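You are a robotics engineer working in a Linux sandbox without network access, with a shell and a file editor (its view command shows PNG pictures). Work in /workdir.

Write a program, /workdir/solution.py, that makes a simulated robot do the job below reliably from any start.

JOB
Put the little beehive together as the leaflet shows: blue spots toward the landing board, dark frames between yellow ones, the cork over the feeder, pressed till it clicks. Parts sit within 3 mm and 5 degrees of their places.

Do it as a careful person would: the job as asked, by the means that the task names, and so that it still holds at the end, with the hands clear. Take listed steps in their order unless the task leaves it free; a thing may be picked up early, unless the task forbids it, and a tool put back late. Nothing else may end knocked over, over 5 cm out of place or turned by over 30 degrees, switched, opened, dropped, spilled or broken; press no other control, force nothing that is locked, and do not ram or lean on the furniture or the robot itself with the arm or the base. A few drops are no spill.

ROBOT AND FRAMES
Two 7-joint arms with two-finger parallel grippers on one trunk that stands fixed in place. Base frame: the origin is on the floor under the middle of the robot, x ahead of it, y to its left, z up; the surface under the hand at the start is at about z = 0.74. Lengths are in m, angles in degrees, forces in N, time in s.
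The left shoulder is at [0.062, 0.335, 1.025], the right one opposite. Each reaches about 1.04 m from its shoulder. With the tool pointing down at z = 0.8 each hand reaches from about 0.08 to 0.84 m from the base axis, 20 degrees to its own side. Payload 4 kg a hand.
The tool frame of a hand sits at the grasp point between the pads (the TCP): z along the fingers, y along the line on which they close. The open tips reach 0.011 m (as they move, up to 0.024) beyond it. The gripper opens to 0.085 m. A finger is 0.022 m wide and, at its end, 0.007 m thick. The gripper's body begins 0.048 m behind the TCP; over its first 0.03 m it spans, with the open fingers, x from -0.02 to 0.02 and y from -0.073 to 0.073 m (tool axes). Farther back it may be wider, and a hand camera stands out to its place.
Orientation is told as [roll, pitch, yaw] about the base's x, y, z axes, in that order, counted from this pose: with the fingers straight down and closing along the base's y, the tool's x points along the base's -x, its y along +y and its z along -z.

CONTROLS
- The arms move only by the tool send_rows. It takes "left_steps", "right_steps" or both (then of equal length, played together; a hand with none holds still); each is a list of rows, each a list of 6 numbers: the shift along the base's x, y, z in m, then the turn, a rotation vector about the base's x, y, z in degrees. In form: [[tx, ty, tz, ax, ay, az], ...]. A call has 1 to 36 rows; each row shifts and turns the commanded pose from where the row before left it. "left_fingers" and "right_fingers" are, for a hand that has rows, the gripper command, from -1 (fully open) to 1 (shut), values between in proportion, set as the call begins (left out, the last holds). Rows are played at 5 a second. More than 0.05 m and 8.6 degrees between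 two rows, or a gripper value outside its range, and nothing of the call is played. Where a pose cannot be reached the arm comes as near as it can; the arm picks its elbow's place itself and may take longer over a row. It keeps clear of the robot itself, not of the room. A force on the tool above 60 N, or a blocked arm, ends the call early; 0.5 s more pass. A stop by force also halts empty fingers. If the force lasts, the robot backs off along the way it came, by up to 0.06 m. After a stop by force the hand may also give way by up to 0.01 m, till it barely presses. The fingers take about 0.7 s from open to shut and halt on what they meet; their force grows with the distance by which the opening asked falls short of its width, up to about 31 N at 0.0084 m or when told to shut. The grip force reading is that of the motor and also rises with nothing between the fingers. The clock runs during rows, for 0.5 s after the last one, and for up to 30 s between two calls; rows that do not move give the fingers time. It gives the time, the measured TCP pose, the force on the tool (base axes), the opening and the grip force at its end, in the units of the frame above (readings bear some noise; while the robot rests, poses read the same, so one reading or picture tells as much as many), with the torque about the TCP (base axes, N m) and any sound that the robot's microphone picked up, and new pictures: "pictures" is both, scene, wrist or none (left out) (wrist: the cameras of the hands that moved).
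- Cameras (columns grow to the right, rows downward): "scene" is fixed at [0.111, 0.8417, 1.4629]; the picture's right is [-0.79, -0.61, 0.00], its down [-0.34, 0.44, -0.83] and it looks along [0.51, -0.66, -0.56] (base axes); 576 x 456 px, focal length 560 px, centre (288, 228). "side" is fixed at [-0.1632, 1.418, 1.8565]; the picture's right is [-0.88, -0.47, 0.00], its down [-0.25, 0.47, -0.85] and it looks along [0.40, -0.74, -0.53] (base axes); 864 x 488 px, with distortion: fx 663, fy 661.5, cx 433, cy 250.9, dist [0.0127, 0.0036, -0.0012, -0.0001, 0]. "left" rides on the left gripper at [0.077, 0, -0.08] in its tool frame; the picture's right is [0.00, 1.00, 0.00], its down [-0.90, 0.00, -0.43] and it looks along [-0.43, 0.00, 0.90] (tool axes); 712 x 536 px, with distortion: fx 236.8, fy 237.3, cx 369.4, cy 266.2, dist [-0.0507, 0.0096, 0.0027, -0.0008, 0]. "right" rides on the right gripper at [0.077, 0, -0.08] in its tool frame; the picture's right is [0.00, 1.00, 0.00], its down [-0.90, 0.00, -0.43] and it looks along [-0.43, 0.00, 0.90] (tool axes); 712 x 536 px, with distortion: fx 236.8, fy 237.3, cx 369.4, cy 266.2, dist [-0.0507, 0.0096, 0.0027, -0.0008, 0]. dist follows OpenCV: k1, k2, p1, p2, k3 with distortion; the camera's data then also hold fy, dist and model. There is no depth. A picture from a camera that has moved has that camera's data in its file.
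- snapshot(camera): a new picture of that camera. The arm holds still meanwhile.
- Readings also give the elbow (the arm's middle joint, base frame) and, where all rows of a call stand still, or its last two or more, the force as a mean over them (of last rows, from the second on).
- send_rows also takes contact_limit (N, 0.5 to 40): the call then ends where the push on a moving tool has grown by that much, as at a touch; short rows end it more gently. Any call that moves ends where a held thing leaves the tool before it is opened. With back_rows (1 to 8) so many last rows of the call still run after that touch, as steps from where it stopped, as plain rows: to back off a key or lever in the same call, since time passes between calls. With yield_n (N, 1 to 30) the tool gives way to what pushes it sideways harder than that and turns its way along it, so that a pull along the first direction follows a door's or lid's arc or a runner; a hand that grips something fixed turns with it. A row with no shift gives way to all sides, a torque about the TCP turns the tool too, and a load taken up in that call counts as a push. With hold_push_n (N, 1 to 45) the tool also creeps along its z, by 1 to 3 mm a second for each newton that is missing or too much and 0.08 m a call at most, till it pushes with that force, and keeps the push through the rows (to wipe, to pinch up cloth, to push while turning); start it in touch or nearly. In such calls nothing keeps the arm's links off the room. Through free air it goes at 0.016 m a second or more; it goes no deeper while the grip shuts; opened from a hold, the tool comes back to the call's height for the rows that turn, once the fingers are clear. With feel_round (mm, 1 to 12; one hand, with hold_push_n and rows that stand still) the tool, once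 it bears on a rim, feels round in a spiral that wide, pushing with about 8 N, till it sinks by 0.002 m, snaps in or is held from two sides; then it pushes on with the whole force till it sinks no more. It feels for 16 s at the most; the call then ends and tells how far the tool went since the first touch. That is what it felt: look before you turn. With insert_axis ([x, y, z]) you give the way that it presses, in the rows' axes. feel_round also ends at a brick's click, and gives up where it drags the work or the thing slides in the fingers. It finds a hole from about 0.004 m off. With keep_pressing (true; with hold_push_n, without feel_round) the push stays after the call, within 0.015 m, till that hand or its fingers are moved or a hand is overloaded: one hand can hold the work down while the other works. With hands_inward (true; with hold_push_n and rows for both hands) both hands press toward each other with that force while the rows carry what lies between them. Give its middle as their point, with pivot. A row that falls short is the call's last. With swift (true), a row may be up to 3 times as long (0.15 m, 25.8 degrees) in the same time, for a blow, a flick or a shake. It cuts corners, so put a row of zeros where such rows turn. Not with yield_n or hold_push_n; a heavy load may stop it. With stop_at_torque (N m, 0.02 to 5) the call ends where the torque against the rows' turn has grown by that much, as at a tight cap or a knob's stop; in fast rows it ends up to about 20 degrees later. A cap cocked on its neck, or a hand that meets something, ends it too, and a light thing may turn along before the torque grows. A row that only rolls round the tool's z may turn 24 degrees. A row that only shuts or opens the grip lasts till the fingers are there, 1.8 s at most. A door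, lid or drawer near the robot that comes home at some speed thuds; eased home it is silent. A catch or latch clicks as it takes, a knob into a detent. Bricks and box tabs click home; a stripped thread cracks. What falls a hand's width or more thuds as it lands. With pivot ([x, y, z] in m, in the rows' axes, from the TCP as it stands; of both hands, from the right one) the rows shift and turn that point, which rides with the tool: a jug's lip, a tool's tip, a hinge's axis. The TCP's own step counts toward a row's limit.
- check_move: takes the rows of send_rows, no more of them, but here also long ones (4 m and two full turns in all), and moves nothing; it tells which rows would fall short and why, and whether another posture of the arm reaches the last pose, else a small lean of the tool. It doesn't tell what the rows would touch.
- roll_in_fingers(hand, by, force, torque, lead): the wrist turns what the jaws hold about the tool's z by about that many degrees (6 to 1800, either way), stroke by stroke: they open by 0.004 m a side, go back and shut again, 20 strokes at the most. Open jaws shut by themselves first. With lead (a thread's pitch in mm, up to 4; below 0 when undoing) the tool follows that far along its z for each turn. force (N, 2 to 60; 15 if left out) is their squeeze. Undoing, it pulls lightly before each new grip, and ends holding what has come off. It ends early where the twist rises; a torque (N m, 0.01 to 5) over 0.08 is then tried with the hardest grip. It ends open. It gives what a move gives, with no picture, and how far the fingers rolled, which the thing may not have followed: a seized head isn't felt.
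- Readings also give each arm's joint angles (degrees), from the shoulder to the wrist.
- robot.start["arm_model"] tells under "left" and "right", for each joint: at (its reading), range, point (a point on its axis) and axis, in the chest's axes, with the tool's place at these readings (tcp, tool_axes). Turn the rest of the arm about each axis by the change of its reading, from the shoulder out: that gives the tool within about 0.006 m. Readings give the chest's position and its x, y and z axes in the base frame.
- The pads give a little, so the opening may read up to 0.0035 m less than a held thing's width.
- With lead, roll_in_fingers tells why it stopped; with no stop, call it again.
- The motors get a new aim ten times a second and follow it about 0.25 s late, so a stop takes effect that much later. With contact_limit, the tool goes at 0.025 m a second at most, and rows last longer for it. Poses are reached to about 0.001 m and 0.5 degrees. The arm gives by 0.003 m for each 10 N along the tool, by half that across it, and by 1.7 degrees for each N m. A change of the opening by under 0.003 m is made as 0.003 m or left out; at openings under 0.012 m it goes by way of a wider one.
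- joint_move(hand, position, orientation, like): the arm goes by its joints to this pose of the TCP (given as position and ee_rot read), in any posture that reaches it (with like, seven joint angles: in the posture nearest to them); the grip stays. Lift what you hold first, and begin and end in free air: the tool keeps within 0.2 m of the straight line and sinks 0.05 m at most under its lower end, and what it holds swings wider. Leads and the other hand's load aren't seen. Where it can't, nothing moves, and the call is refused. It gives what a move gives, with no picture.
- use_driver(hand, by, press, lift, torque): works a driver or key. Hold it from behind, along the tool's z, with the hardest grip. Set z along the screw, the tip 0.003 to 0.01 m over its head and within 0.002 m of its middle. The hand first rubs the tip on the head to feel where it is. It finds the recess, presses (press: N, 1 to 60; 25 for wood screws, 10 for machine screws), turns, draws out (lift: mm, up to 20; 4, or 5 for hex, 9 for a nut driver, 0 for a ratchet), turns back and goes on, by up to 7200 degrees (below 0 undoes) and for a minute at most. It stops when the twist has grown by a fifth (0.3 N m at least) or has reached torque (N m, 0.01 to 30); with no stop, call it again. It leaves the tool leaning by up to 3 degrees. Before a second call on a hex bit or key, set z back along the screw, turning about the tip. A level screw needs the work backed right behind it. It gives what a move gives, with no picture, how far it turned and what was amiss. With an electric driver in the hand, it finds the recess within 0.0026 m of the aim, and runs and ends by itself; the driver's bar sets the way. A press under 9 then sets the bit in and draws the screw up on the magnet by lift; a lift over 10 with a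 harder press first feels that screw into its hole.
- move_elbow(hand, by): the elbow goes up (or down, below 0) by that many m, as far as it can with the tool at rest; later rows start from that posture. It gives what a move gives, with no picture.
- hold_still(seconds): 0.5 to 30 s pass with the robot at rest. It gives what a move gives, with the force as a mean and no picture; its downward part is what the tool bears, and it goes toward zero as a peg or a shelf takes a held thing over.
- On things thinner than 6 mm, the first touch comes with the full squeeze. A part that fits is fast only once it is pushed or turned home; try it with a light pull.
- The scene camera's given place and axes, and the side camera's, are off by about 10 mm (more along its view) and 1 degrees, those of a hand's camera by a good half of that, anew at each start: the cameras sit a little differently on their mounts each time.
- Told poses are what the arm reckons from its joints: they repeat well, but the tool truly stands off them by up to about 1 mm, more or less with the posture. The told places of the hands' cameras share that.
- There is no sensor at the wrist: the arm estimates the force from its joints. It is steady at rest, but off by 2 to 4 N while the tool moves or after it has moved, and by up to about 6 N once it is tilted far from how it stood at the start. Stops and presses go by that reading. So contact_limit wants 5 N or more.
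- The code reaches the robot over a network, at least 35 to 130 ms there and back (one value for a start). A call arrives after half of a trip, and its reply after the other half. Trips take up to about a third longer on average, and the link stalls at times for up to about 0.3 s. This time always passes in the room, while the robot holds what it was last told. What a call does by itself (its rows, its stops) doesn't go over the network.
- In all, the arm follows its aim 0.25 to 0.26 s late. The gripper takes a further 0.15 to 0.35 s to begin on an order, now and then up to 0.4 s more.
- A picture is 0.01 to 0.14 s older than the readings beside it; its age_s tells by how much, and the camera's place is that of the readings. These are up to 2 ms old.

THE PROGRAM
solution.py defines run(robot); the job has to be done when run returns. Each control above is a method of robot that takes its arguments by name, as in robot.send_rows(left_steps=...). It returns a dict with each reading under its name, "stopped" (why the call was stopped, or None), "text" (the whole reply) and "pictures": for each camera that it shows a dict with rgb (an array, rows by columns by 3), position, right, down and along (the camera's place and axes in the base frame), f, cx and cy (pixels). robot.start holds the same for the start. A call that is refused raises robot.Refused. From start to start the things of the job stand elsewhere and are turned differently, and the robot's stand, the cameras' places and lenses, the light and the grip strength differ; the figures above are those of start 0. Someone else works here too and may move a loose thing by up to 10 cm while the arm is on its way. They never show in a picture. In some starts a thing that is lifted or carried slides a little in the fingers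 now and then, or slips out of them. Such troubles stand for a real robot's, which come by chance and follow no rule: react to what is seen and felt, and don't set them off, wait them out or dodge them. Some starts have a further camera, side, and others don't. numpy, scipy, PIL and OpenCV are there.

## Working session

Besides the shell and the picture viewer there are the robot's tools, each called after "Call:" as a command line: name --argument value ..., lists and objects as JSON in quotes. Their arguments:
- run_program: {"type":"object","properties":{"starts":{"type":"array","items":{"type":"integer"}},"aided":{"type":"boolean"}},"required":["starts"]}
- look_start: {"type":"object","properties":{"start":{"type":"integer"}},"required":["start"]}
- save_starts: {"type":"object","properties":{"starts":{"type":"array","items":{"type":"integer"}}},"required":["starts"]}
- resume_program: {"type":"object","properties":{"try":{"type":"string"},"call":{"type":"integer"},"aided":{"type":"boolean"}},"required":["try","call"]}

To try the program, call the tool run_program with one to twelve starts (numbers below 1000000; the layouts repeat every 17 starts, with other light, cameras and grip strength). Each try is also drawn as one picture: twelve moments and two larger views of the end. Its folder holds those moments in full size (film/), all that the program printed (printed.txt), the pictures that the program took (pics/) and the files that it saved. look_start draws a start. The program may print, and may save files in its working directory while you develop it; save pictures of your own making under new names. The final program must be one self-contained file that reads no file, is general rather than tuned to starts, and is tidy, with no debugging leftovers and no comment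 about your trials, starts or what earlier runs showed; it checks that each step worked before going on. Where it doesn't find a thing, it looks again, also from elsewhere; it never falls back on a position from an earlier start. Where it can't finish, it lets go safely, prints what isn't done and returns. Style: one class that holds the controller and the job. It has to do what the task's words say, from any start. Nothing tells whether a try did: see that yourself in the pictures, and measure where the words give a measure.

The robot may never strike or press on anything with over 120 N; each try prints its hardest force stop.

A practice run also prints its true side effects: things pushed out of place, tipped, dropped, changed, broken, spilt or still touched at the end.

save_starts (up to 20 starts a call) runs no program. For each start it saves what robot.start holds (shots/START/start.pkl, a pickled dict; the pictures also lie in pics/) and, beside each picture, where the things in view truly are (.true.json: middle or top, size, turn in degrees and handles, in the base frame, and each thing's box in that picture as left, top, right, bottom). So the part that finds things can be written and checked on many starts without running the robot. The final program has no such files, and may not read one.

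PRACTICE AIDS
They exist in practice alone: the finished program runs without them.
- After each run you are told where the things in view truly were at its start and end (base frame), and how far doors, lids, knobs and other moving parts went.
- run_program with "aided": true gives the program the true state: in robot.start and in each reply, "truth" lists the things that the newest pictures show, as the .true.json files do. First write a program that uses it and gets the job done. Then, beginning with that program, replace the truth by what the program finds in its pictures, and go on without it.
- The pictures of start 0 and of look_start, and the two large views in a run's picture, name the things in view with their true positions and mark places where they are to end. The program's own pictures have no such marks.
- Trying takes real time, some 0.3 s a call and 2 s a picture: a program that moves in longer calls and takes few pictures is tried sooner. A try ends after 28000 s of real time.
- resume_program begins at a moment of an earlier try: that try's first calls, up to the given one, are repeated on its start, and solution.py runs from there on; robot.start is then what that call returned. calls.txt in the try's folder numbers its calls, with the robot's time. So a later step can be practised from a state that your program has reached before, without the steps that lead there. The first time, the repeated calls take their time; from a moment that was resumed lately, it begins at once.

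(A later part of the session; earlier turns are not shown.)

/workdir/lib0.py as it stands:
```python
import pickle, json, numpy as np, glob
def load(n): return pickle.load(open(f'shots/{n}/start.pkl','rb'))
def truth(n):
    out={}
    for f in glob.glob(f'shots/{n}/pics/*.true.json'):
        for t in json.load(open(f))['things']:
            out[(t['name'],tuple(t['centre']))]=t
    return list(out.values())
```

View /workdir/runs/002_start3/pics/000_left.png

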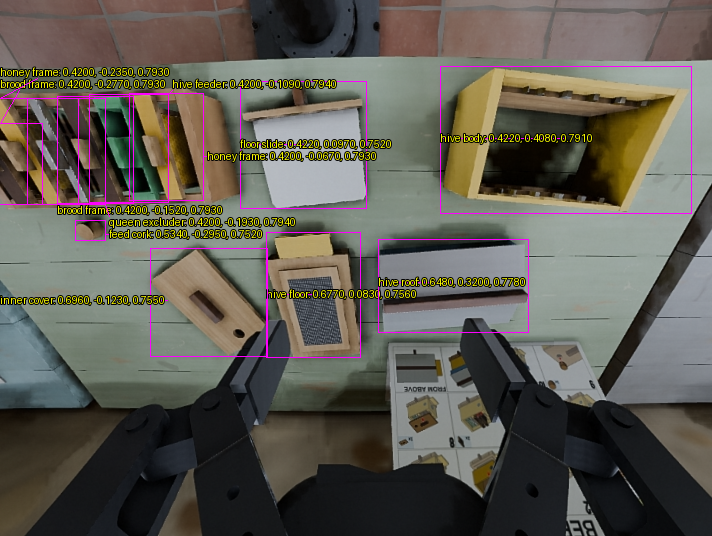

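```bash
cd /workdir; python3 -c "
from lib0 import *
for n in range(17):
    for t in truth(n):
        if t['name']=='leaflet': print(n,t)
import cv2
im=load(15)['pictures']['scene']['rgb']
im=load(0)['pictures']['scene']['rgb'][110:400,0:240]
im2=load(9)['pictures']['scene']['rgb'][95:385,0:240]
cv2.imwrite('pics/leaf.png',cv2.resize(np.hstack([im,im2])[...,::-1],None,fx=3.5,fy=3.5,interpolation=cv2.INTER_CUBIC))
"
```

```text
7 {'name': 'leaflet', 'centre': [0.809, 0.46, 0.873], 'size': [0.42, 0.193, 0.265], 'yaw': -93.0, 'tilt': 0, 'foot_top_z': [0.74, 1.005], 'box': [367, 319, 612, 546]}
9 {'name': 'leaflet', 'centre': [0.829, 0.448, 0.873], 'size': [0.42, 0.193, 0.265], 'yaw': -92.0, 'tilt': 0, 'foot_top_z': [0.74, 1.005], 'box': [381, 336, 647, 554]}
10 {'name': 'leaflet', 'centre': [0.836, 0.331, 0.873], 'size': [0.42, 0.193, 0.265], 'yaw': -99.0, 'tilt': 0, 'foot_top_z': [0.74, 1.005], 'box': [332, 324, 616, 554]}
12 {'name': 'leaflet', 'centre': [0.822, 0.425, 0.873], 'size': [0.42, 0.193, 0.265], 'yaw': -96.0, 'tilt': 0, 'foot_top_z': [0.74, 1.005], 'box': [385, 315, 686, 554]}
13 {'name': 'leaflet', 'centre': [0.904, 0.303, 0.873], 'size': [0.42, 0.193, 0.265], 'yaw': -94.0, 'tilt': 0, 'foot_top_z': [0.74, 1.005], 'box': [355, 353, 621, 554]}
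```

View /workdir/pics/leaf.png

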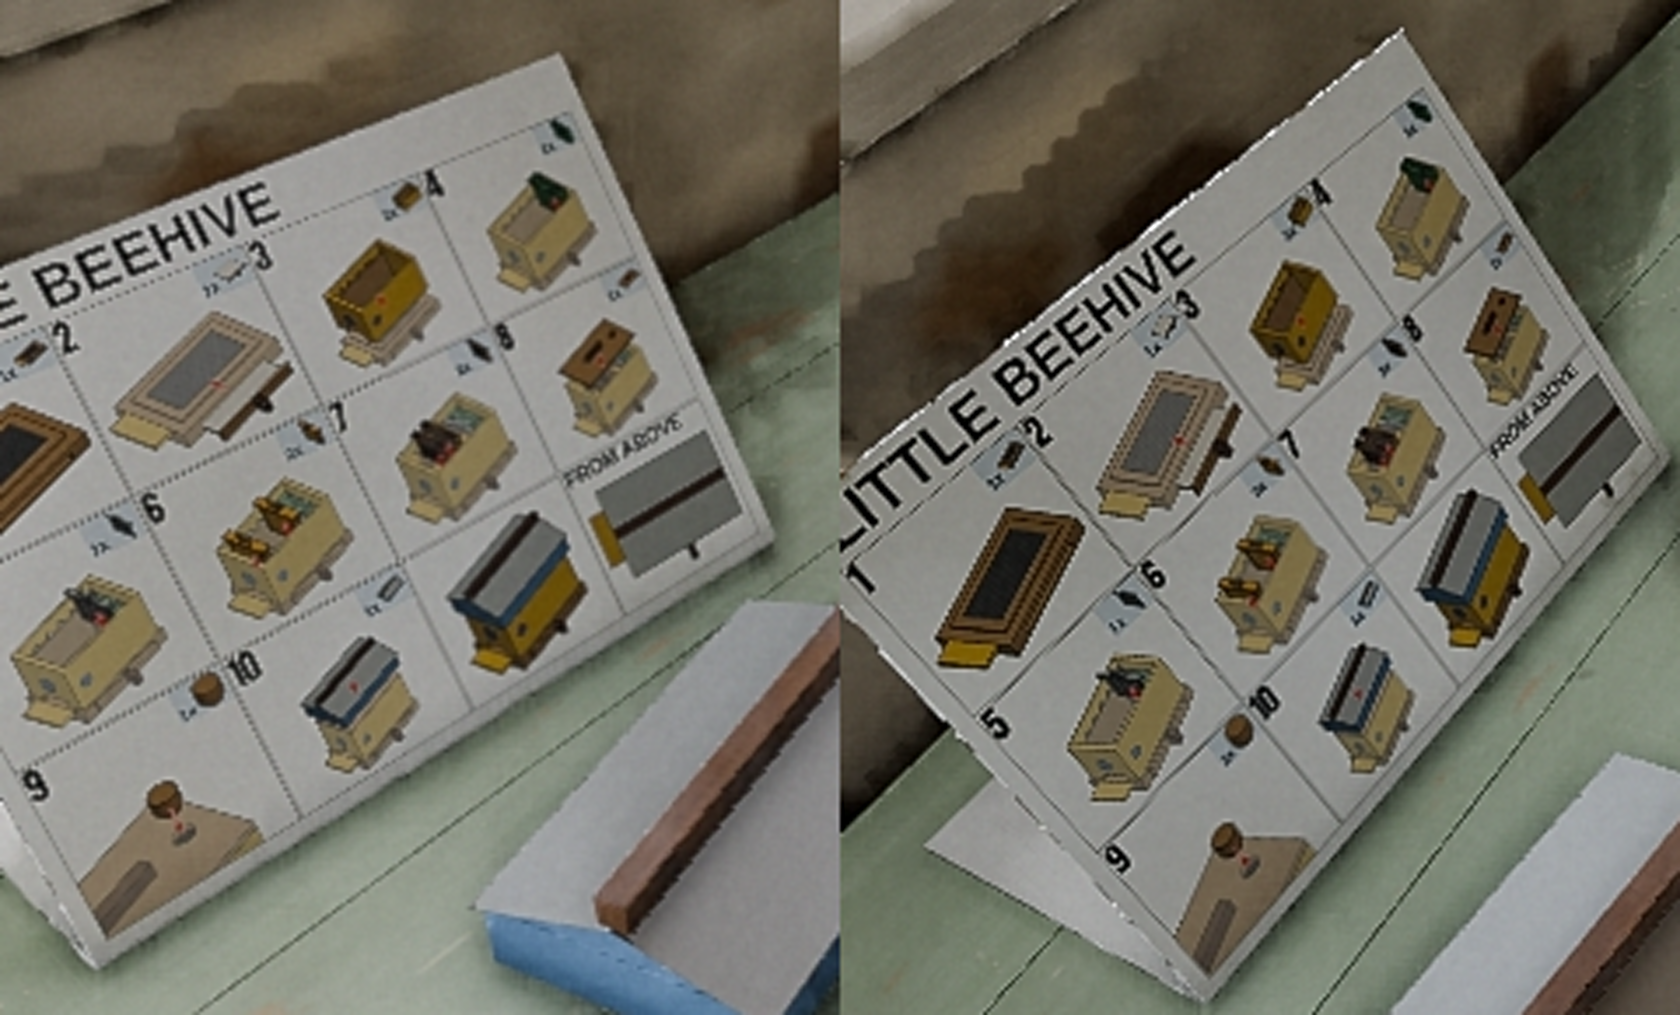

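```bash
cd /workdir; cat > kit.py <<'E'
import numpy as np, pickle, os, sys
from scipy.spatial.transform import Rotation as Rot
R0=np.diag([-1.,1,-1])
def rpy(r,p,y): return Rot.from_euler('xyz',[r,p,y],degrees=True).as_matrix()@R0
def to_rpy(R): return Rot.from_matrix(R@R0).as_euler('xyz',degrees=True)
CAM_P=np.array([0.077,0,-0.08])
class Kit:
    def __init__(s,robot):
        s.r=robot; s.last=robot.start; s.n=0
    def pose(s,h):
        return np.array(s.last[h+'_position']),rpy(*s.last[h+'_ee_rot'])
    def rows(s,h,p,R,step=0.045,turn=8.0):
        p0,Ra=s.pose(h)
        d=np.array(p)-p0; w=Rot.from_matrix(R@Ra.T).as_rotvec(degrees=True)
        n=int(max(1,np.ceil(np.linalg.norm(d)/step),np.ceil(np.linalg.norm(w)/turn)))
        return [list(map(float,np.r_[d,w]/n))]*n
    def send(s,h,rows,fingers=None,**k):
        if fingers is not None: k[h+'_fingers']=fingers
        s.last=s.r.send_rows(**{h+'_steps':rows},**k)
        return s.last
    def go(s,h,p,R,step=0.045,turn=8.0,**k):
        rows=s.rows(h,p,R,step,turn)
        while rows:
            s.send(h,rows[:36],**k); rows=rows[36:]
            if s.last['stopped']: break
        q,Q=s.pose(h)
        e=np.linalg.norm(q-p); a=np.degrees(Rot.from_matrix(Q@R.T).magnitude())
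        print('go',h,np.round(p,4),np.round(to_rpy(R),1),'err %.1fmm %.1fdeg'%(e*1e3,a),s.last['stopped'],'F',s.last[h+'_force'],'J',s.last[h+'_joint angles'],'t',s.last['t'])
        return s.last
    def snap(s,h,name):
        r=s.r.snapshot(camera=h)
        d=dict(r['pictures'][h]); d['tcp']=s.last.get(h+'_position'); d['rot']=s.last.get(h+'_ee_rot'); d['truth']=r.get('truth'); d['hand']=h
        d['gap']=s.last.get(h+'_finger_gap')
        pickle.dump(d,open(f'{name}.pkl','wb'))
        return r
    def look_at(s,h,target,dist,R,name,**k):
        along=R@np.array([-0.43,0,0.903])
        p=np.array(target)-along*dist-R@CAM_P
        s.go(h,p,R,**k)
        return s.snap(h,name)
E
cat > solution.py <<'E'
import sys; sys.path.insert(0,'/workdir')
from kit import *
def run(robot):
    print(os.getcwd(), sys.version, [a for a in dir(robot) if not a.startswith('_')])
    k=Kit(robot)
    print(robot.start.get('truth'))
    k.go('left',[0.5,0.35,1.05],rpy(0,0,0))
    r=k.snap('left','a'); print(r['text']); print({a:b for a,b in r.items() if a not in('pictures','text')})
    # leaflet of start 7
    c=np.array([0.809,0.46,0.873]); yaw=-3
    Rz=Rot.from_euler('z',yaw,degrees=True).as_matrix()
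    R=rpy(0,-35,yaw)
    k.look_at('left',c+Rz@[-0.02,0,0.0],0.26,R,'leaf_all')
    for i,(dy,dz) in enumerate([(0.11,0.06),(0,0.06),(-0.11,0.06),(-0.11,-0.0),(0,-0.0),(0.11,-0.0)]):
        k.look_at('left',c+Rz@[-0.02+dz*0.55,dy,dz],0.175,R,f'leaf{i}')
E
```

```text
(no output)
```

Call:
run_program --starts '[7]' --aided true

```text
start 7: the program ran to its end; ended at 12 s after 16 calls; force stops 0; side effects: none; picture: runs/003_start7/film.png
truly, at the start (base frame, m): hive floor middle [0.6, 0.217, 0.756], turned -90.0 degrees; floor slide middle [0.373, 0.208, 0.752], turned -90.0 degrees; hive body middle [0.381, 0.438, 0.791], turned -77.0 degrees; honey frame middle [0.37, 0.033, 0.793], turned -90.0 degrees; brood frame middle [0.37, -0.052, 0.793], turned -90.0 degrees; brood frame middle [0.37, -0.177, 0.793], turned -90.0 degrees; honey frame middle [0.37, -0.135, 0.793], turned -90.0 degrees; queen excluder middle [0.37, -0.093, 0.794], turned -90.0 degrees; hive feeder middle [0.37, -0.009, 0.794], turned -90.0 degrees; inner cover middle [0.538, -0.044, 0.755], turned -92.0 degrees; hive roof middle [0.581, 0.542, 0.778], turned -99.0 degrees; feed cork middle [0.477, -0.22, 0.752], turned -100.0 degrees; leaflet middle [0.809, 0.46, 0.873], turned -93.0 degrees
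truly, at the end (base frame, m): hive floor middle [0.6, 0.217, 0.756], turned -90.0 degrees; floor slide middle [0.373, 0.208, 0.752], turned -90.0 degrees; hive body middle [0.381, 0.438, 0.791], turned -77.0 degrees; honey frame middle [0.37, 0.033, 0.793], turned -90.0 degrees; brood frame middle [0.37, -0.052, 0.793], turned -90.0 degrees; brood frame middle [0.37, -0.177, 0.793], turned -90.0 degrees; honey frame middle [0.37, -0.135, 0.793], turned -90.0 degrees; queen excluder middle [0.37, -0.093, 0.794], turned -90.0 degrees; hive feeder middle [0.37, -0.009, 0.794], turned -90.0 degrees; inner cover middle [0.538, -0.044, 0.755], turned -92.0 degrees; hive roof middle [0.581, 0.542, 0.778], turned -99.0 degrees; feed cork middle [0.477, -0.22, 0.752], turned -100.0 degrees; leaflet middle [0.809, 0.46, 0.873], turned -93.0 degrees
ze': [0.21, 0.128, 0.103], 'yaw': -77.0, 'tilt': 0, 'foot_top_z': [0.74, 0.843]}, {'name': 'honey frame', 'centre': [0.37, 0.033, 0.793], 'size': [0.02, 0.114, 0.09], 'yaw': -90.0, 'tilt': 0, 'foot_top_z': [0.748, 0.838]}, {'name': 'brood frame', 'centre': [0.37, -0.052, 0.793], 'size': [0.02, 0.114, 0.09], 'yaw': -90.0, 'tilt': 0, 'foot_top_z': [0.748, 0.838]}, {'name': 'brood frame', 'centre': [0.37, -0.177, 0.793], 'size': [0.02, 0.114, 0.09], 'yaw': -90.0, 'tilt': 0, 'foot_top_z': [0.748, 0.838]}, {'name': 'honey frame', 'centre': [0.37, -0.135, 0.793], 'size': [0.02, 0.114, 0.09], 'yaw': -90.0, 'tilt': 0, 'foot_top_z': [0.748, 0.838]}, {'name': 'queen excluder', 'centre': [0.37, -0.093, 0.794], 'size': [0.01, 0.114, 0.088], 'yaw': -90.0, 'tilt': 0, 'foot_top_z': [0.75, 0.838]}, {'name': 'hive feeder', 'centre': [0.37, -0.009, 0.794], 'size': [0.032, 0.114, 0.088], 'yaw': -90.0, 'tilt': 0, 'foot_top_z': [0.75, 0.838]}, {'name':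 'inner cover', 'centre': [0.538, -0.044, 0.755], 'size': [0.21, 0.128, 0.03], 'yaw': -92.0, 'tilt': 0, 'foot_top_z': [0.74, 0.77]}, {'name': 'hive roof', 'centre': [0.581, 0.542, 0.778], 'size': [0.236, 0.156, 0.076], 'yaw': -99.0, 'tilt': 0, 'foot_top_z': [0.74, 0.816]}, {'name': 'feed cork', 'centre': [0.477, -0.22, 0.752], 'size': [0.03, 0.03, 0.024], 'yaw': -100.0, 'tilt': 0, 'foot_top_z': [0.74, 0.763]}, {'name': 'leaflet', 'centre': [0.809, 0.46, 0.873], 'size': [0.42, 0.193, 0.265], 'yaw': -93.0, 'tilt': 0, 'foot_top_z': [0.74, 1.005]}]}
go left [0.6719 0.4672 0.9798] [  0. -35.  -3.] err 0.4mm 0.3deg None F [1.6, 1.6, -0.8] J [-49.6, 36.6, -50.1, 93.3, 36.5, 30.2, 170.3] t 3.1
go left [0.7845 0.5714 0.9979] [  0. -35.  -3.] err 0.3mm 0.1deg None F [0.2, 0.6, -0.7] J [-49.2, 63.6, -78.4, 57.3, 64.3, 60.1, 175.8] t 4.8
go left [0.7787 0.4616 0.9979] [  0. -35.  -3.] err 0.7mm 0.5deg None F [-0.3, 3.0, -1.1] J [-44.1, 58.1, -74.9, 69.5, 67.7, 55.3, 158.0] t 6.5
go left [0.773  0.3517 0.9979] [  0. -35.  -3.] err 1.0mm 0.4deg None F [0.3, 3.1, -1.9] J [-34.5, 54.1, -71.2, 74.4, 70.4, 55.1, 143.6] t 7.8
go left [0.74   0.3535 0.9379] [  0. -35.  -3.] err 0.8mm 0.3deg None F [0.3, 0.6, -1.6] J [-38.1, 54.0, -67.1, 87.1, 76.2, 45.7, 134.1] t 9.1
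go left [0.7458 0.4633 0.9379] [  0. -35.  -3.] err 1.4mm 0.4deg None F [0.8, 0.9, 0.2] J [-48.7, 59.1, -71.8, 81.6, 72.4, 47.2, 151.0] t 10.4
go left [0.7515 0.5732 0.9379] [  0. -35.  -3.] err 0.9mm 0.4deg None F [1.2, 0.3, -0.7] J [-55.5, 64.9, -75.7, 71.0, 67.9, 51.0, 169.5] t 11.7
```

```bash
cd /workdir; ls -R runs/003_start7; cut -c1-1500 runs/003_start7/printed.txt | head -40; cat runs/003_start7/calls.txt | cut -c1-200
```

```text
runs/003_start7:
a.pkl
calls.txt
film
film.png
leaf0.pkl
leaf1.pkl
leaf2.pkl
leaf3.pkl
leaf4.pkl
leaf5.pkl
leaf_all.pkl
pics
printed.txt
solution.py

runs/003_start7/film:
00_0s.png
01_0s.png
02_6s.png
03_6s.png
04_6s.png
05_6s.png
06_12s.png
07_12s.png
08_12s.png
09_12s.png
10_12s.png
11_12s.png

runs/003_start7/pics:
000_left.json
000_left.png
000_right.json
000_right.png
000_scene.json
000_scene.png
000_side.json
000_side.png
002_left.json
002_left.png
004_left.json
004_left.png
006_left.json
006_left.png
009_left.json
009_left.png
011_left.json
011_left.png
013_left.json
013_left.png
015_left.json
015_left.png
018_left.json
018_left.png
/workdir/runs/003_start7 3.13.15 (main, Aug  5 2026, 12:25:43) [GCC 15.3.0] ['Refused', 'start']
[{'name': 'hive floor', 'centre': [0.6, 0.217, 0.756], 'size': [0.259, 0.14, 0.032], 'yaw': -90.0, 'tilt': 0, 'foot_top_z': [0.74, 0.772]}, {'name': 'floor slide', 'centre': [0.373, 0.208, 0.752], 'size': [0.164, 0.16, 0.024], 'yaw': -90.0, 'tilt': 0, 'foot_top_z': [0.74, 0.764]}, {'name': 'hive body', 'centre': [0.381, 0.438, 0.791], 'size': [0.21, 0.128, 0.103], 'yaw': -77.0, 'tilt': 0, 'foot_top_z': [0.74, 0.843]}, {'name': 'honey frame', 'centre': [0.37, 0.033, 0.793], 'size': [0.02, 0.114, 0.09], 'yaw': -90.0, 'tilt': 0, 'foot_top_z': [0.748, 0.838]}, {'name': 'brood frame', 'centre': [0.37, -0.052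, 0.793], 'size': [0.02, 0.114, 0.09], 'yaw': -90.0, 'tilt': 0, 'foot_top_z': [0.748, 0.838]}, {'name': 'brood frame', 'centre': [0.37, -0.177, 0.793], 'size': [0.02, 0.114, 0.09], 'yaw': -90.0, 'tilt': 0, 'foot_top_z': [0.748, 0.838]}, {'name': 'honey frame', 'centre': [0.37, -0.135, 0.793], 'size': [0.02, 0.114, 0.09], 'yaw': -90.0, 'tilt': 0, 'foot_top_z': [0.748, 0.838]}, {'name': 'queen excluder', 'centre': [0.37, -0.093, 0.794], 'size': [0.01, 0.114, 0.088], 'yaw': -90.0, 'tilt': 0, 'foot_top_z': [0.75, 0.838]}, {'name': 'hive feeder', 'centre': [0.37, -0.009, 0.794], 'size': [0.032, 0.114, 0.088], 'yaw': -90.0, 'tilt': 0, 'foot_top_z': [0.75, 0.838]}, {'name': 'inner cover', 'centre': [0.538, -0.044, 0.755], 'size': [0.21, 0.128, 0.03], 'yaw': -92.0, 'tilt': 0, 'foot_top_z': [0.74, 0.77]}, {'name': 'hive roof', 'centre': [0.581, 0.542, 0.778], 'size': [0.236, 0.156, 0.07
go left [0.5  0.35 1.05] [0. 0. 0.] err 0.6mm 0.2deg None F [1.1, 0.4, 1.6] J [-18.7, 20.1, -22.8, 82.8, 7.6, 78.6, 175.8] t 1.2
taken
{'stopped': None, 'taken': '', 'truth': [{'name': 'hive floor', 'centre': [0.6, 0.217, 0.756], 'size': [0.259, 0.14, 0.032], 'yaw': -90.0, 'tilt': 0, 'foot_top_z': [0.74, 0.772]}, {'name': 'floor slide', 'centre': [0.373, 0.208, 0.752], 'size': [0.164, 0.16, 0.024], 'yaw': -90.0, 'tilt': 0, 'foot_top_z': [0.74, 0.764]}, {'name': 'hive body', 'centre': [0.381, 0.438, 0.791], 'size': [0.21, 0.128, 0.103], 'yaw': -77.0, 'tilt': 0, 'foot_top_z': [0.74, 0.843]}, {'name': 'honey frame', 'centre': [0.37, 0.033, 0.793], 'size': [0.02, 0.114, 0.09], 'yaw': -90.0, 'tilt': 0, 'foot_top_z': [0.748, 0.838]}, {'name': 'brood frame', 'centre': [0.37, -0.052, 0.793], 'size': [0.02, 0.114, 0.09], 'yaw': -90.0, 'tilt': 0, 'foot_top_z': [0.748, 0.838]}, {'name': 'brood frame', 'centre':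 [0.37, -0.177, 0.793], 'size': [0.02, 0.114, 0.09], 'yaw': -90.0, 'tilt': 0, 'foot_top_z': [0.748, 0.838]}, {'name': 'honey frame', 'centre': [0.37, -0.135, 0.793], 'size': [0.02, 0.114, 0.09], 'yaw': -90.0, 'tilt': 0, 'foot_top_z': [0.748, 0.838]}, {'name': 'queen excluder', 'centre': [0.37, -0.093, 0.794], 'size': [0.01, 0.114, 0.088], 'yaw': -90.0, 'tilt': 0, 'foot_top_z': [0.75, 0.838]}, {'name': 'hive feeder', 'centre': [0.37, -0.009, 0.794], 'size': [0.032, 0.114, 0.088], 'yaw': -90.0, 'tilt': 0, 'foot_top_z': [0.75, 0.838]}, {'name': 'inner cover', 'centre': [0.538, -0.044, 0.755], 'size': [0.21, 0.128, 0.03], 'yaw': -92.0, 'tilt': 0, 'foot_top_z': [0.74, 0.77]}, {'name': 'hive roof', 'centre': [0.581, 0.
go left [0.6719 0.4672 0.9798] [  0. -35.  -3.] err 0.4mm 0.3deg None F [1.6, 1.6, -0.8] J [-49.6, 36.6, -50.1, 93.3, 36.5, 30.2, 170.3] t 3.1
go left [0.7845 0.5714 0.9979] [  0. -35.  -3.] err 0.3mm 0.1deg None F [0.2, 0.6, -0.7] J [-49.2, 63.6, -78.4, 57.3, 64.3, 60.1, 175.8] t 4.8
go left [0.7787 0.4616 0.9979] [  0. -35.  -3.] err 0.7mm 0.5deg None F [-0.3, 3.0, -1.1] J [-44.1, 58.1, -74.9, 69.5, 67.7, 55.3, 158.0] t 6.5
go left [0.773  0.3517 0.9979] [  0. -35.  -3.] err 1.0mm 0.4deg None F [0.3, 3.1, -1.9] J [-34.5, 54.1, -71.2, 74.4, 70.4, 55.1, 143.6] t 7.8
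go left [0.74   0.3535 0.9379] [  0. -35.  -3.] err 0.8mm 0.3deg None F [0.3, 0.6, -1.6] J [-38.1, 54.0, -67.1, 87.1, 76.2, 45.7, 134.1] t 9.1
go left [0.7458 0.4633 0.9379] [  0. -35.  -3.] err 1.4mm 0.4deg None F [0.8, 0.9, 0.2] J [-48.7, 59.1, -71.8, 81.6, 72.4, 47.2, 151.0] t 10.4
go left [0.7515 0.5732 0.9379] [  0. -35.  -3.] err 0.9mm 0.4deg None F [1.2, 0.3, -0.7] J [-55.5, 64.9, -75.7, 71.0, 67.9, 51.0, 169.5] t 11.7
1 1.2 s send_rows
2 1.3 s snapshot
3 3.1 s send_rows
4 3.2 s snapshot
5 4.8 s send_rows
6 4.9 s snapshot
7 6.5 s send_rows
8 6.6 s snapshot
9 7.8 s send_rows
10 7.9 s snapshot
11 9.1 s send_rows
12 9.2 s snapshot
13 10.4 s send_rows
14 10.5 s snapshot
15 11.7 s send_rows
16 11.8 s snapshot
```

View /workdir/runs/003_start7/film.png

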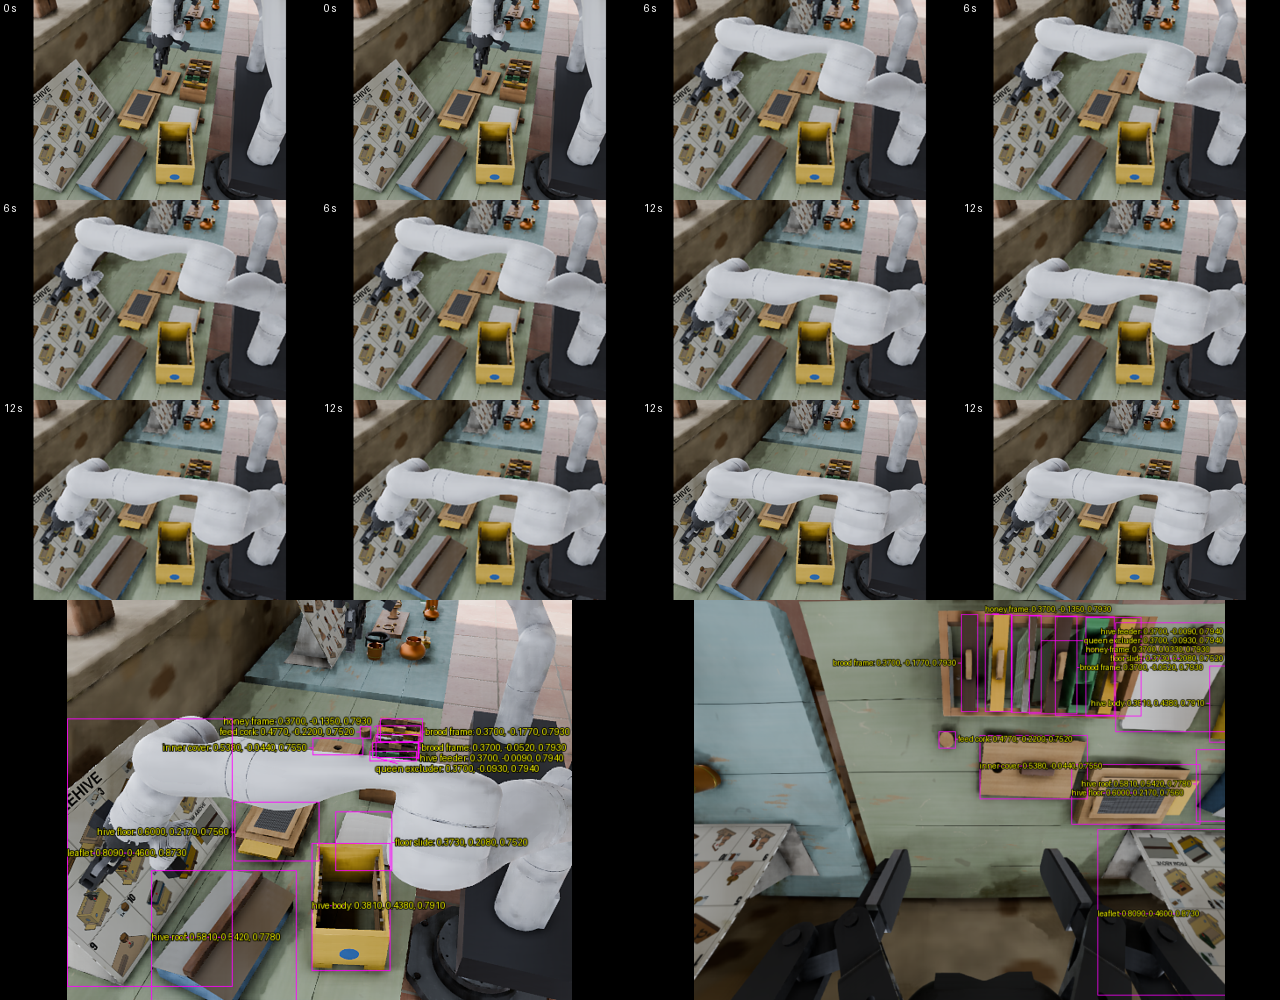

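```bash
cd /workdir; python3 -c "
import pickle,cv2,numpy as np
ims=[pickle.load(open(f'runs/003_start7/{n}.pkl','rb'))['rgb'][::-1,::-1] for n in ['leaf_all','leaf0','leaf1','leaf2','leaf3','leaf5']]
cv2.imwrite('pics/leaf.png',np.vstack([np.hstack(ims[2*i:2*i+2]) for i in range(3)])[...,::-1])
"
```

```text
(no output)
```

View /workdir/pics/leaf.png

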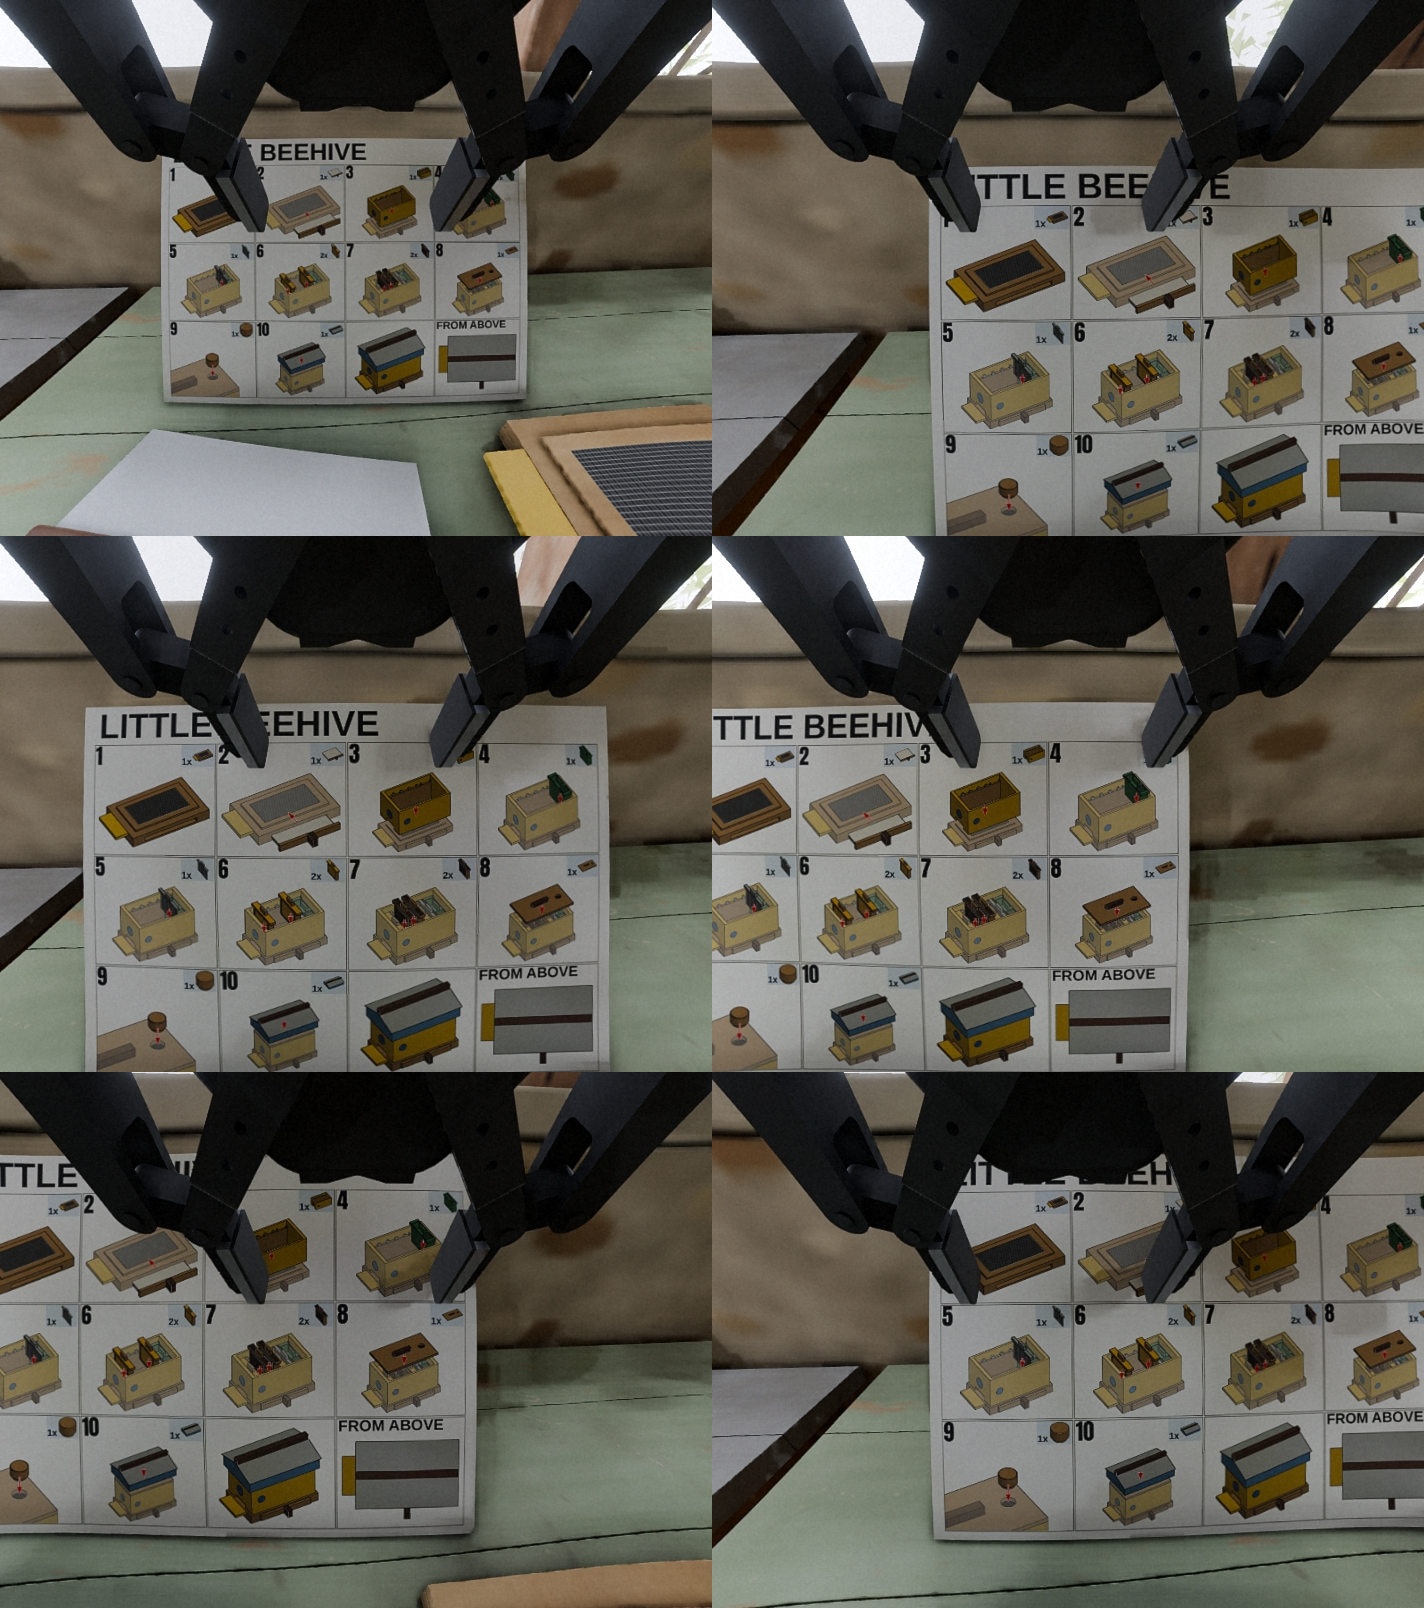

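```bash
cd /workdir; python3 -c "
import pickle,cv2,numpy as np
im=pickle.load(open(f'runs/003_start7/leaf1.pkl','rb'))['rgb'][::-1,::-1][200:535,90:605]
im=np.clip(im*1.8,0,255).astype(np.uint8)
cv2.imwrite('pics/leaf.png',cv2.resize(im[...,::-1],None,fx=3.4,fy=3.4,interpolation=cv2.INTER_CUBIC))
"
```

```text
(no output)
```

View /workdir/pics/leaf.png

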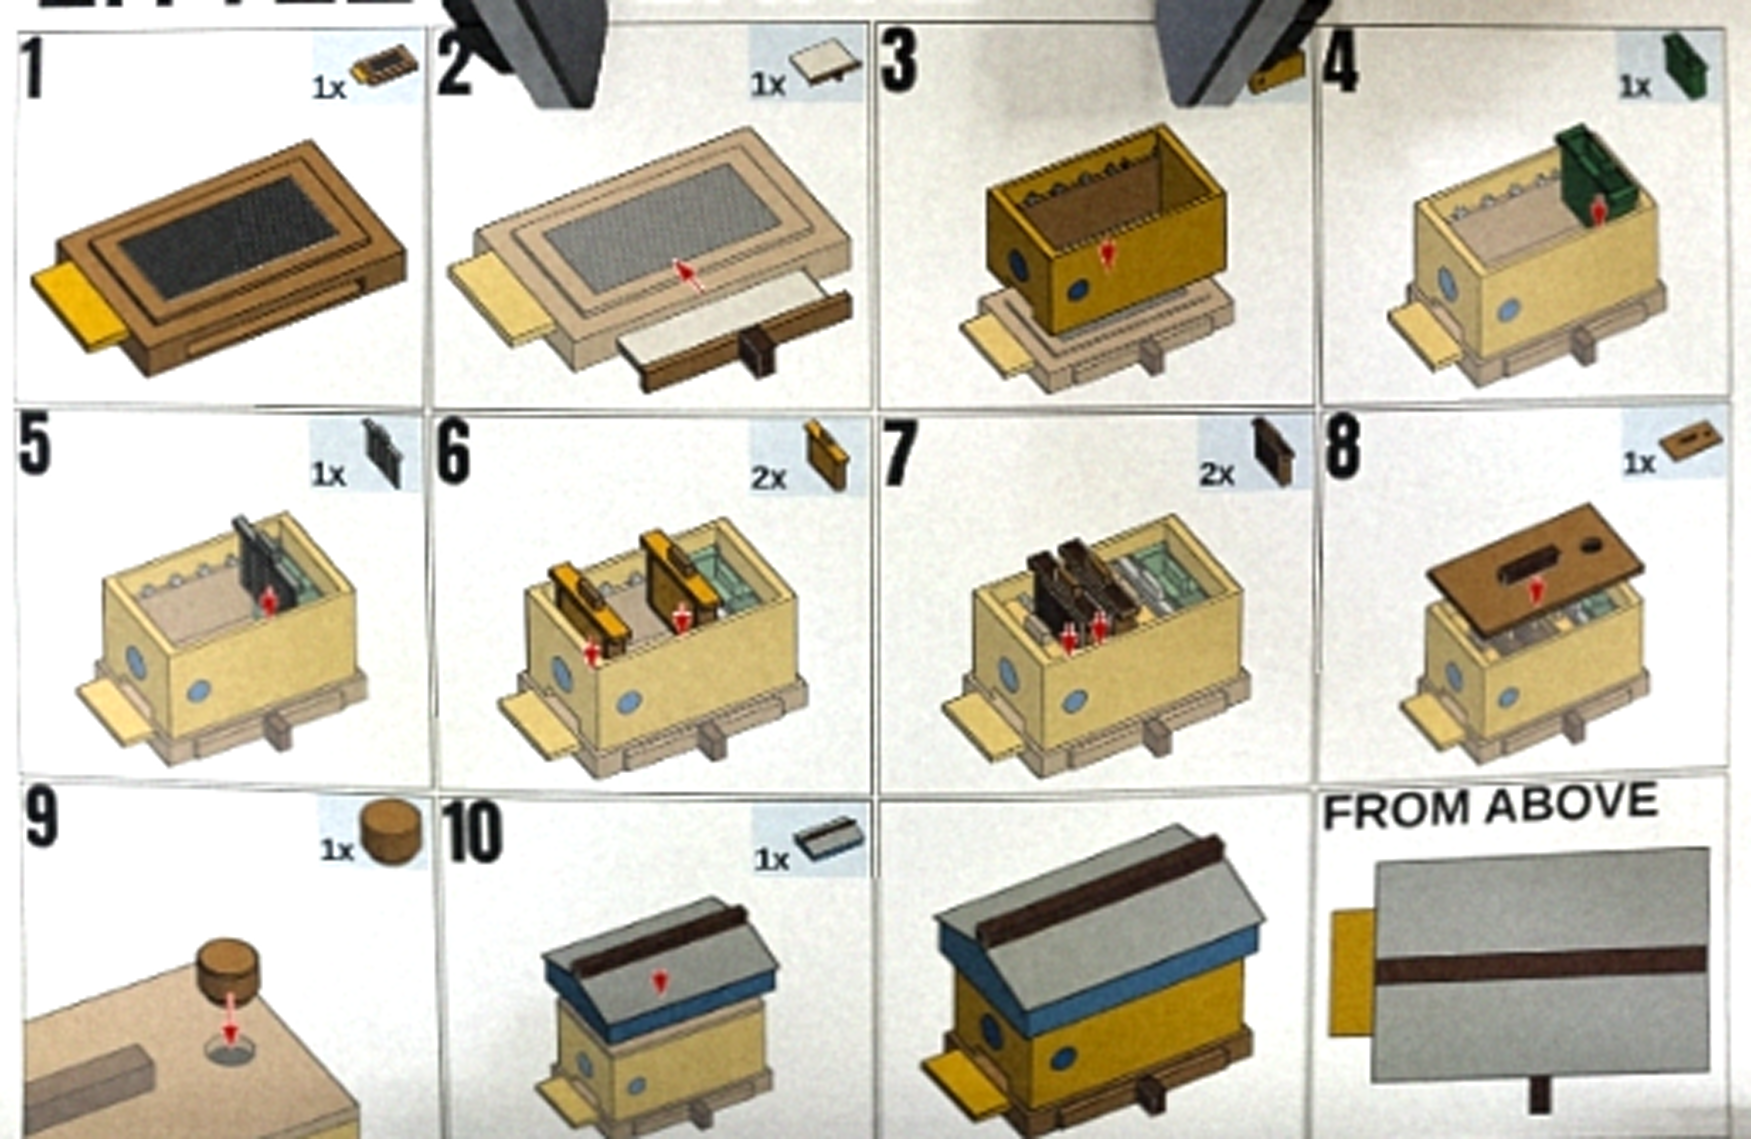

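```bash
cd /workdir; cat >> kit.py <<'E'
    def goy(s,h,p,yaw,pitch=0,**k):
        """turn by unwrapped yaw"""
        if not hasattr(s,'yaw'): s.yaw={'left':0,'right':0}; s.pit={'left':0,'right':0}
        p0,Ra=s.pose(h); y0=s.yaw[h]; t0=s.pit[h]; p=np.array(p,float)
        n=int(max(1,np.ceil(np.linalg.norm(p-p0)/0.04),np.ceil(np.hypot(yaw-y0,pitch-t0)/7.5)))
        rows=[]
        for i in range(1,n+1):
            Rb=rpy(0,t0+(pitch-t0)*i/n,y0+(yaw-y0)*i/n)
            rows.append(list(map(float,np.r_[(p-p0)/n,Rot.from_matrix(Rb@Ra.T).as_rotvec(degrees=True)]))); Ra=Rb
        rows+=[[0.]*6]*2
        while rows:
            s.send(h,rows[:36],**k); rows=rows[36:]
            if s.last['stopped']: break
        s.yaw[h]=yaw; s.pit[h]=pitch
        q,Q=s.pose(h)
        print('go',h,np.round(p,4),yaw,pitch,'err %.1fmm %.1fdeg'%(np.linalg.norm(q-p)*1e3,np.degrees(Rot.from_matrix(Q@Ra.T).magnitude())),s.last['stopped'],'F',s.last[h+'_force'],'J',s.last[h+'_joint angles'],'t',s.last['t'])
    def view(s,h,target,dist,yaw,tilt,name,off=15):
        """camera sees target at tilt degrees from the vertical"""
        pitch=25.5-off-tilt
        R=rpy(0,pitch,yaw)
        d=Rot.from_euler('z',yaw,degrees=True).apply([np.sin(np.radians(tilt)),0,-np.cos(np.radians(tilt))])
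        p=np.array(target)-d*dist-R@CAM_P
        p0=s.pose(h)[0]
        if not hasattr(s,'yaw'): s.yaw={'left':0,'right':0}; s.pit={'left':0,'right':0}
        if p0[2]<0.93 and (abs(yaw-s.yaw[h])>5 or np.linalg.norm(p-p0)>0.1): s.goy(h,[p0[0],p0[1],0.94],s.yaw[h],s.pit[h])
        if p[2]<0.93: s.goy(h,[p[0],p[1],0.94],yaw,pitch)
        s.goy(h,p,yaw,pitch)
        s.snap(h,name)
E
cat > solution.py <<'E'
import sys; sys.path.insert(0,'/workdir')
from kit import *
def run(robot):
    k=Kit(robot); h='left'
    k.goy('right',[0.35,-0.5,1.05],0)
    fl=[0.6,0.217,0.765]; sl=[0.373,0.208,0.75]; bo=[0.381,0.438,0.83]; ro=[0.581,0.542,0.78]; ra=[0.37,-0.07,0.82]; co=[0.538,-0.044,0.75]; ck=[0.477,-0.22,0.75]
    k.view(h,fl,0.16,0,0,'fl_top')
    k.view(h,[0.53,0.217,0.752],0.15,0,52,'fl_slot')
    k.view(h,[0.53,0.217,0.752],0.15,0,35,'fl_slot2')
    k.view(h,sl,0.16,0,0,'sl_top')
    k.view(h,co,0.16,0,0,'co_top')
    k.view(h,ra,0.18,0,0,'ra_top')
    k.view(h,ra,0.2,0,35,'ra_0')
    k.view(h,ck,0.13,0,20,'ck_0')
    k.view(h,ra,0.2,90,20,'ra_90')
    k.view(h,sl,0.17,90,45,'sl_90')
    k.view(h,fl,0.19,90,35,'fl_90')
    k.view(h,bo,0.16,103,0,'bo_top')
    k.view(h,bo,0.18,103,35,'bo_90')
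    k.view(h,ro,0.18,81,0,'ro_top')
    k.view(h,ro,0.22,81,40,'ro_90')
    k.view(h,bo,0.16,193,35,'bo_180')
    k.view(h,sl,0.17,180,40,'sl_180')
    k.view(h,fl,0.18,180,0,'fl_180')
    k.view(h,[0.4,0.0,0.8],0.2,180,30,'ra_180')
    k.view(h,[0.37,0.0,0.8],0.2,270,35,'ra_270')
    k.view(h,co,0.18,270,45,'co_270')
    k.view(h,ck,0.16,270,50,'ck_270')
    k.view(h,[0.6,0.28,0.76],0.18,270,40,'fl_270')
    k.view(h,[0.36,0.53,0.8],0.2,283,50,'bo_270')
    k.view(h,[0.59,0.63,0.78],0.2,261,50,'ro_270')
    k.view(h,bo,0.16,283,0,'bo_top2')
    k.view(h,bo,0.16,193,0,'bo_top3')
    k.view(h,bo,0.17,30,30,'bo_0')
    k.view(h,ro,0.2,20,35,'ro_0')
E
```

```text
(no output)
```

Call:
run_program --starts '[7]' --aided true

```text
start 7: the program ran to its end; ended at 159 s after 106 calls; force stops 0; side effects: none; picture: runs/004_start7/film.png
truly, at the start (base frame, m): hive floor middle [0.6, 0.217, 0.756], turned -90.0 degrees; floor slide middle [0.373, 0.208, 0.752], turned -90.0 degrees; hive body middle [0.381, 0.438, 0.791], turned -77.0 degrees; honey frame middle [0.37, 0.033, 0.793], turned -90.0 degrees; brood frame middle [0.37, -0.052, 0.793], turned -90.0 degrees; brood frame middle [0.37, -0.177, 0.793], turned -90.0 degrees; honey frame middle [0.37, -0.135, 0.793], turned -90.0 degrees; queen excluder middle [0.37, -0.093, 0.794], turned -90.0 degrees; hive feeder middle [0.37, -0.009, 0.794], turned -90.0 degrees; inner cover middle [0.538, -0.044, 0.755], turned -92.0 degrees; hive roof middle [0.581, 0.542, 0.778], turned -99.0 degrees; feed cork middle [0.477, -0.22, 0.752], turned -100.0 degrees; leaflet middle [0.809, 0.46, 0.873], turned -93.0 degrees
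truly, at the end (base frame, m): hive floor middle [0.6, 0.217, 0.756], turned -90.0 degrees; floor slide middle [0.373, 0.208, 0.752], turned -90.0 degrees; hive body middle [0.381, 0.438, 0.791], turned -77.0 degrees; honey frame middle [0.37, 0.033, 0.793], turned -90.0 degrees; brood frame middle [0.37, -0.052, 0.793], turned -90.0 degrees; brood frame middle [0.37, -0.177, 0.793], turned -90.0 degrees; honey frame middle [0.37, -0.135, 0.793], turned -90.0 degrees; queen excluder middle [0.37, -0.093, 0.794], turned -90.0 degrees; hive feeder middle [0.37, -0.009, 0.794], turned -90.0 degrees; inner cover middle [0.538, -0.044, 0.755], turned -92.0 degrees; hive roof middle [0.581, 0.542, 0.778], turned -99.0 degrees; feed cork middle [0.477, -0.22, 0.752], turned -100.0 degrees; leaflet middle [0.809, 0.46, 0.873], turned -93.0 degrees
.1, 70.1, -72.7] t 121.6
go left [0.6    0.2893 0.8662] 270 -29.5 err 0.8mm 0.2deg None F [0.8, 2.4, 0.6] J [-18.8, 46.1, -12.5, 80.8, -22.9, 61.3, -67.9] t 123.0
go left [0.5994 0.2897 0.94  ] 270 -29.5 err 0.6mm 0.1deg None F [1.4, 0.5, 0.2] J [-18.3, 40.6, -11.8, 75.9, -22.7, 70.6, -72.2] t 124.5
go left [0.3503 0.5718 0.94  ] 283 -39.5 err 0.4mm 0.4deg None F [1.8, 3.1, -0.5] J [-64.8, 36.2, -6.6, 90.5, -22.8, 84.0, -35.5] t 127.5
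go left [0.3503 0.5718 0.9158] 283 -39.5 err 0.3mm 0.3deg None F [0.4, 0.4, 0.3] J [-64.7, 38.2, -6.2, 92.2, -23.1, 80.6, -34.2] t 128.7
go left [0.3503 0.5719 0.94  ] 283 -39.5 err 0.8mm 0.4deg None F [-0.3, 1.8, -1.2] J [-64.3, 36.1, -6.0, 90.5, -23.0, 84.2, -36.0] t 130.0
go left [0.5967 0.6724 0.94  ] 261 -39.5 err 66.5mm 5.3deg None F [-0.7, 0.2, -0.8] J [-50.9, 71.3, -34.0, 19.3, 1.1, 118.2, -54.5] t 133.5
go left [0.5967 0.6724 0.8958] 261 -39.5 err 77.8mm 5.3deg None F [-1.0, 1.0, -0.4] J [-50.8, 71.6, -33.9, 18.9, 1.2, 118.2, -54.4] t 134.3
go left [0.3948 0.3784 0.94  ] 283 10.5 err 0.8mm 0.4deg None F [-0.2, 1.5, -0.5] J [-7.8, 13.5, -10.3, 113.7, 15.0, 56.3, -113.9] t 137.7
go left [0.3948 0.3784 0.8973] 283 10.5 err 1.1mm 0.4deg None F [0.6, -0.6, 0.0] J [-6.1, 18.2, -9.1, 117.6, 17.6, 48.9, -117.7] t 139.1
go left [0.3941 0.3777 0.94  ] 283 10.5 err 0.5mm 0.4deg None F [0.9, 2.1, -0.5] J [-7.1, 13.4, -9.5, 113.9, 14.8, 56.2, -113.8] t 140.6
go left [0.3214 0.4242 0.94  ] 193 10.5 err 0.9mm 0.4deg None F [1.1, 0.0, 1.1] J [-26.0, -2.6, -4.2, 132.4, -2.4, 39.7, 10.5] t 144.2
go left [0.3214 0.4242 0.8973] 193 10.5 err 0.6mm 0.4deg None F [1.0, 0.7, 1.4] J [-25.9, 3.3, -3.9, 137.3, -3.2, 29.4, 11.5] t 145.6
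go left [0.321  0.4239 0.94  ] 193 10.5 err 0.8mm 0.4deg None F [-1.2, 0.3, 0.4] J [-25.5, -2.8, -3.8, 132.5, -2.3, 39.6, 10.3] t 147.1
go left [0.3934 0.4451 0.94  ] 30 -19.5 err 0.2mm 0.4deg None F [0.5, 1.8, 1.1] J [-30.5, 3.5, -16.6, 129.3, 13.5, 29.4, 153.5] t 152.7
go left [0.3934 0.4451 0.9275] 30 -19.5 err 1.1mm 0.2deg None F [0.6, -0.2, -0.8] J [-30.3, 5.1, -16.4, 130.8, 14.7, 26.3, 152.1] t 153.9
go left [0.3933 0.4441 0.94  ] 30 -19.5 err 0.3mm 0.2deg None F [-0.3, 1.1, -0.9] J [-31.0, 3.5, -16.8, 129.4, 12.4, 29.0, 154.5] t 155.2
go left [0.5702 0.5381 0.94  ] 20 -24.5 err 0.2mm 0.4deg None F [1.6, 2.2, 0.1] J [-42.5, 26.8, -27.7, 102.3, 24.8, 30.6, 161.2] t 157.4
go left [0.5702 0.5381 0.903 ] 20 -24.5 err 0.2mm 0.2deg None F [0.7, 1.8, -1.6] J [-40.4, 29.8, -24.8, 105.0, 27.7, 25.1, 158.3] t 158.6
```

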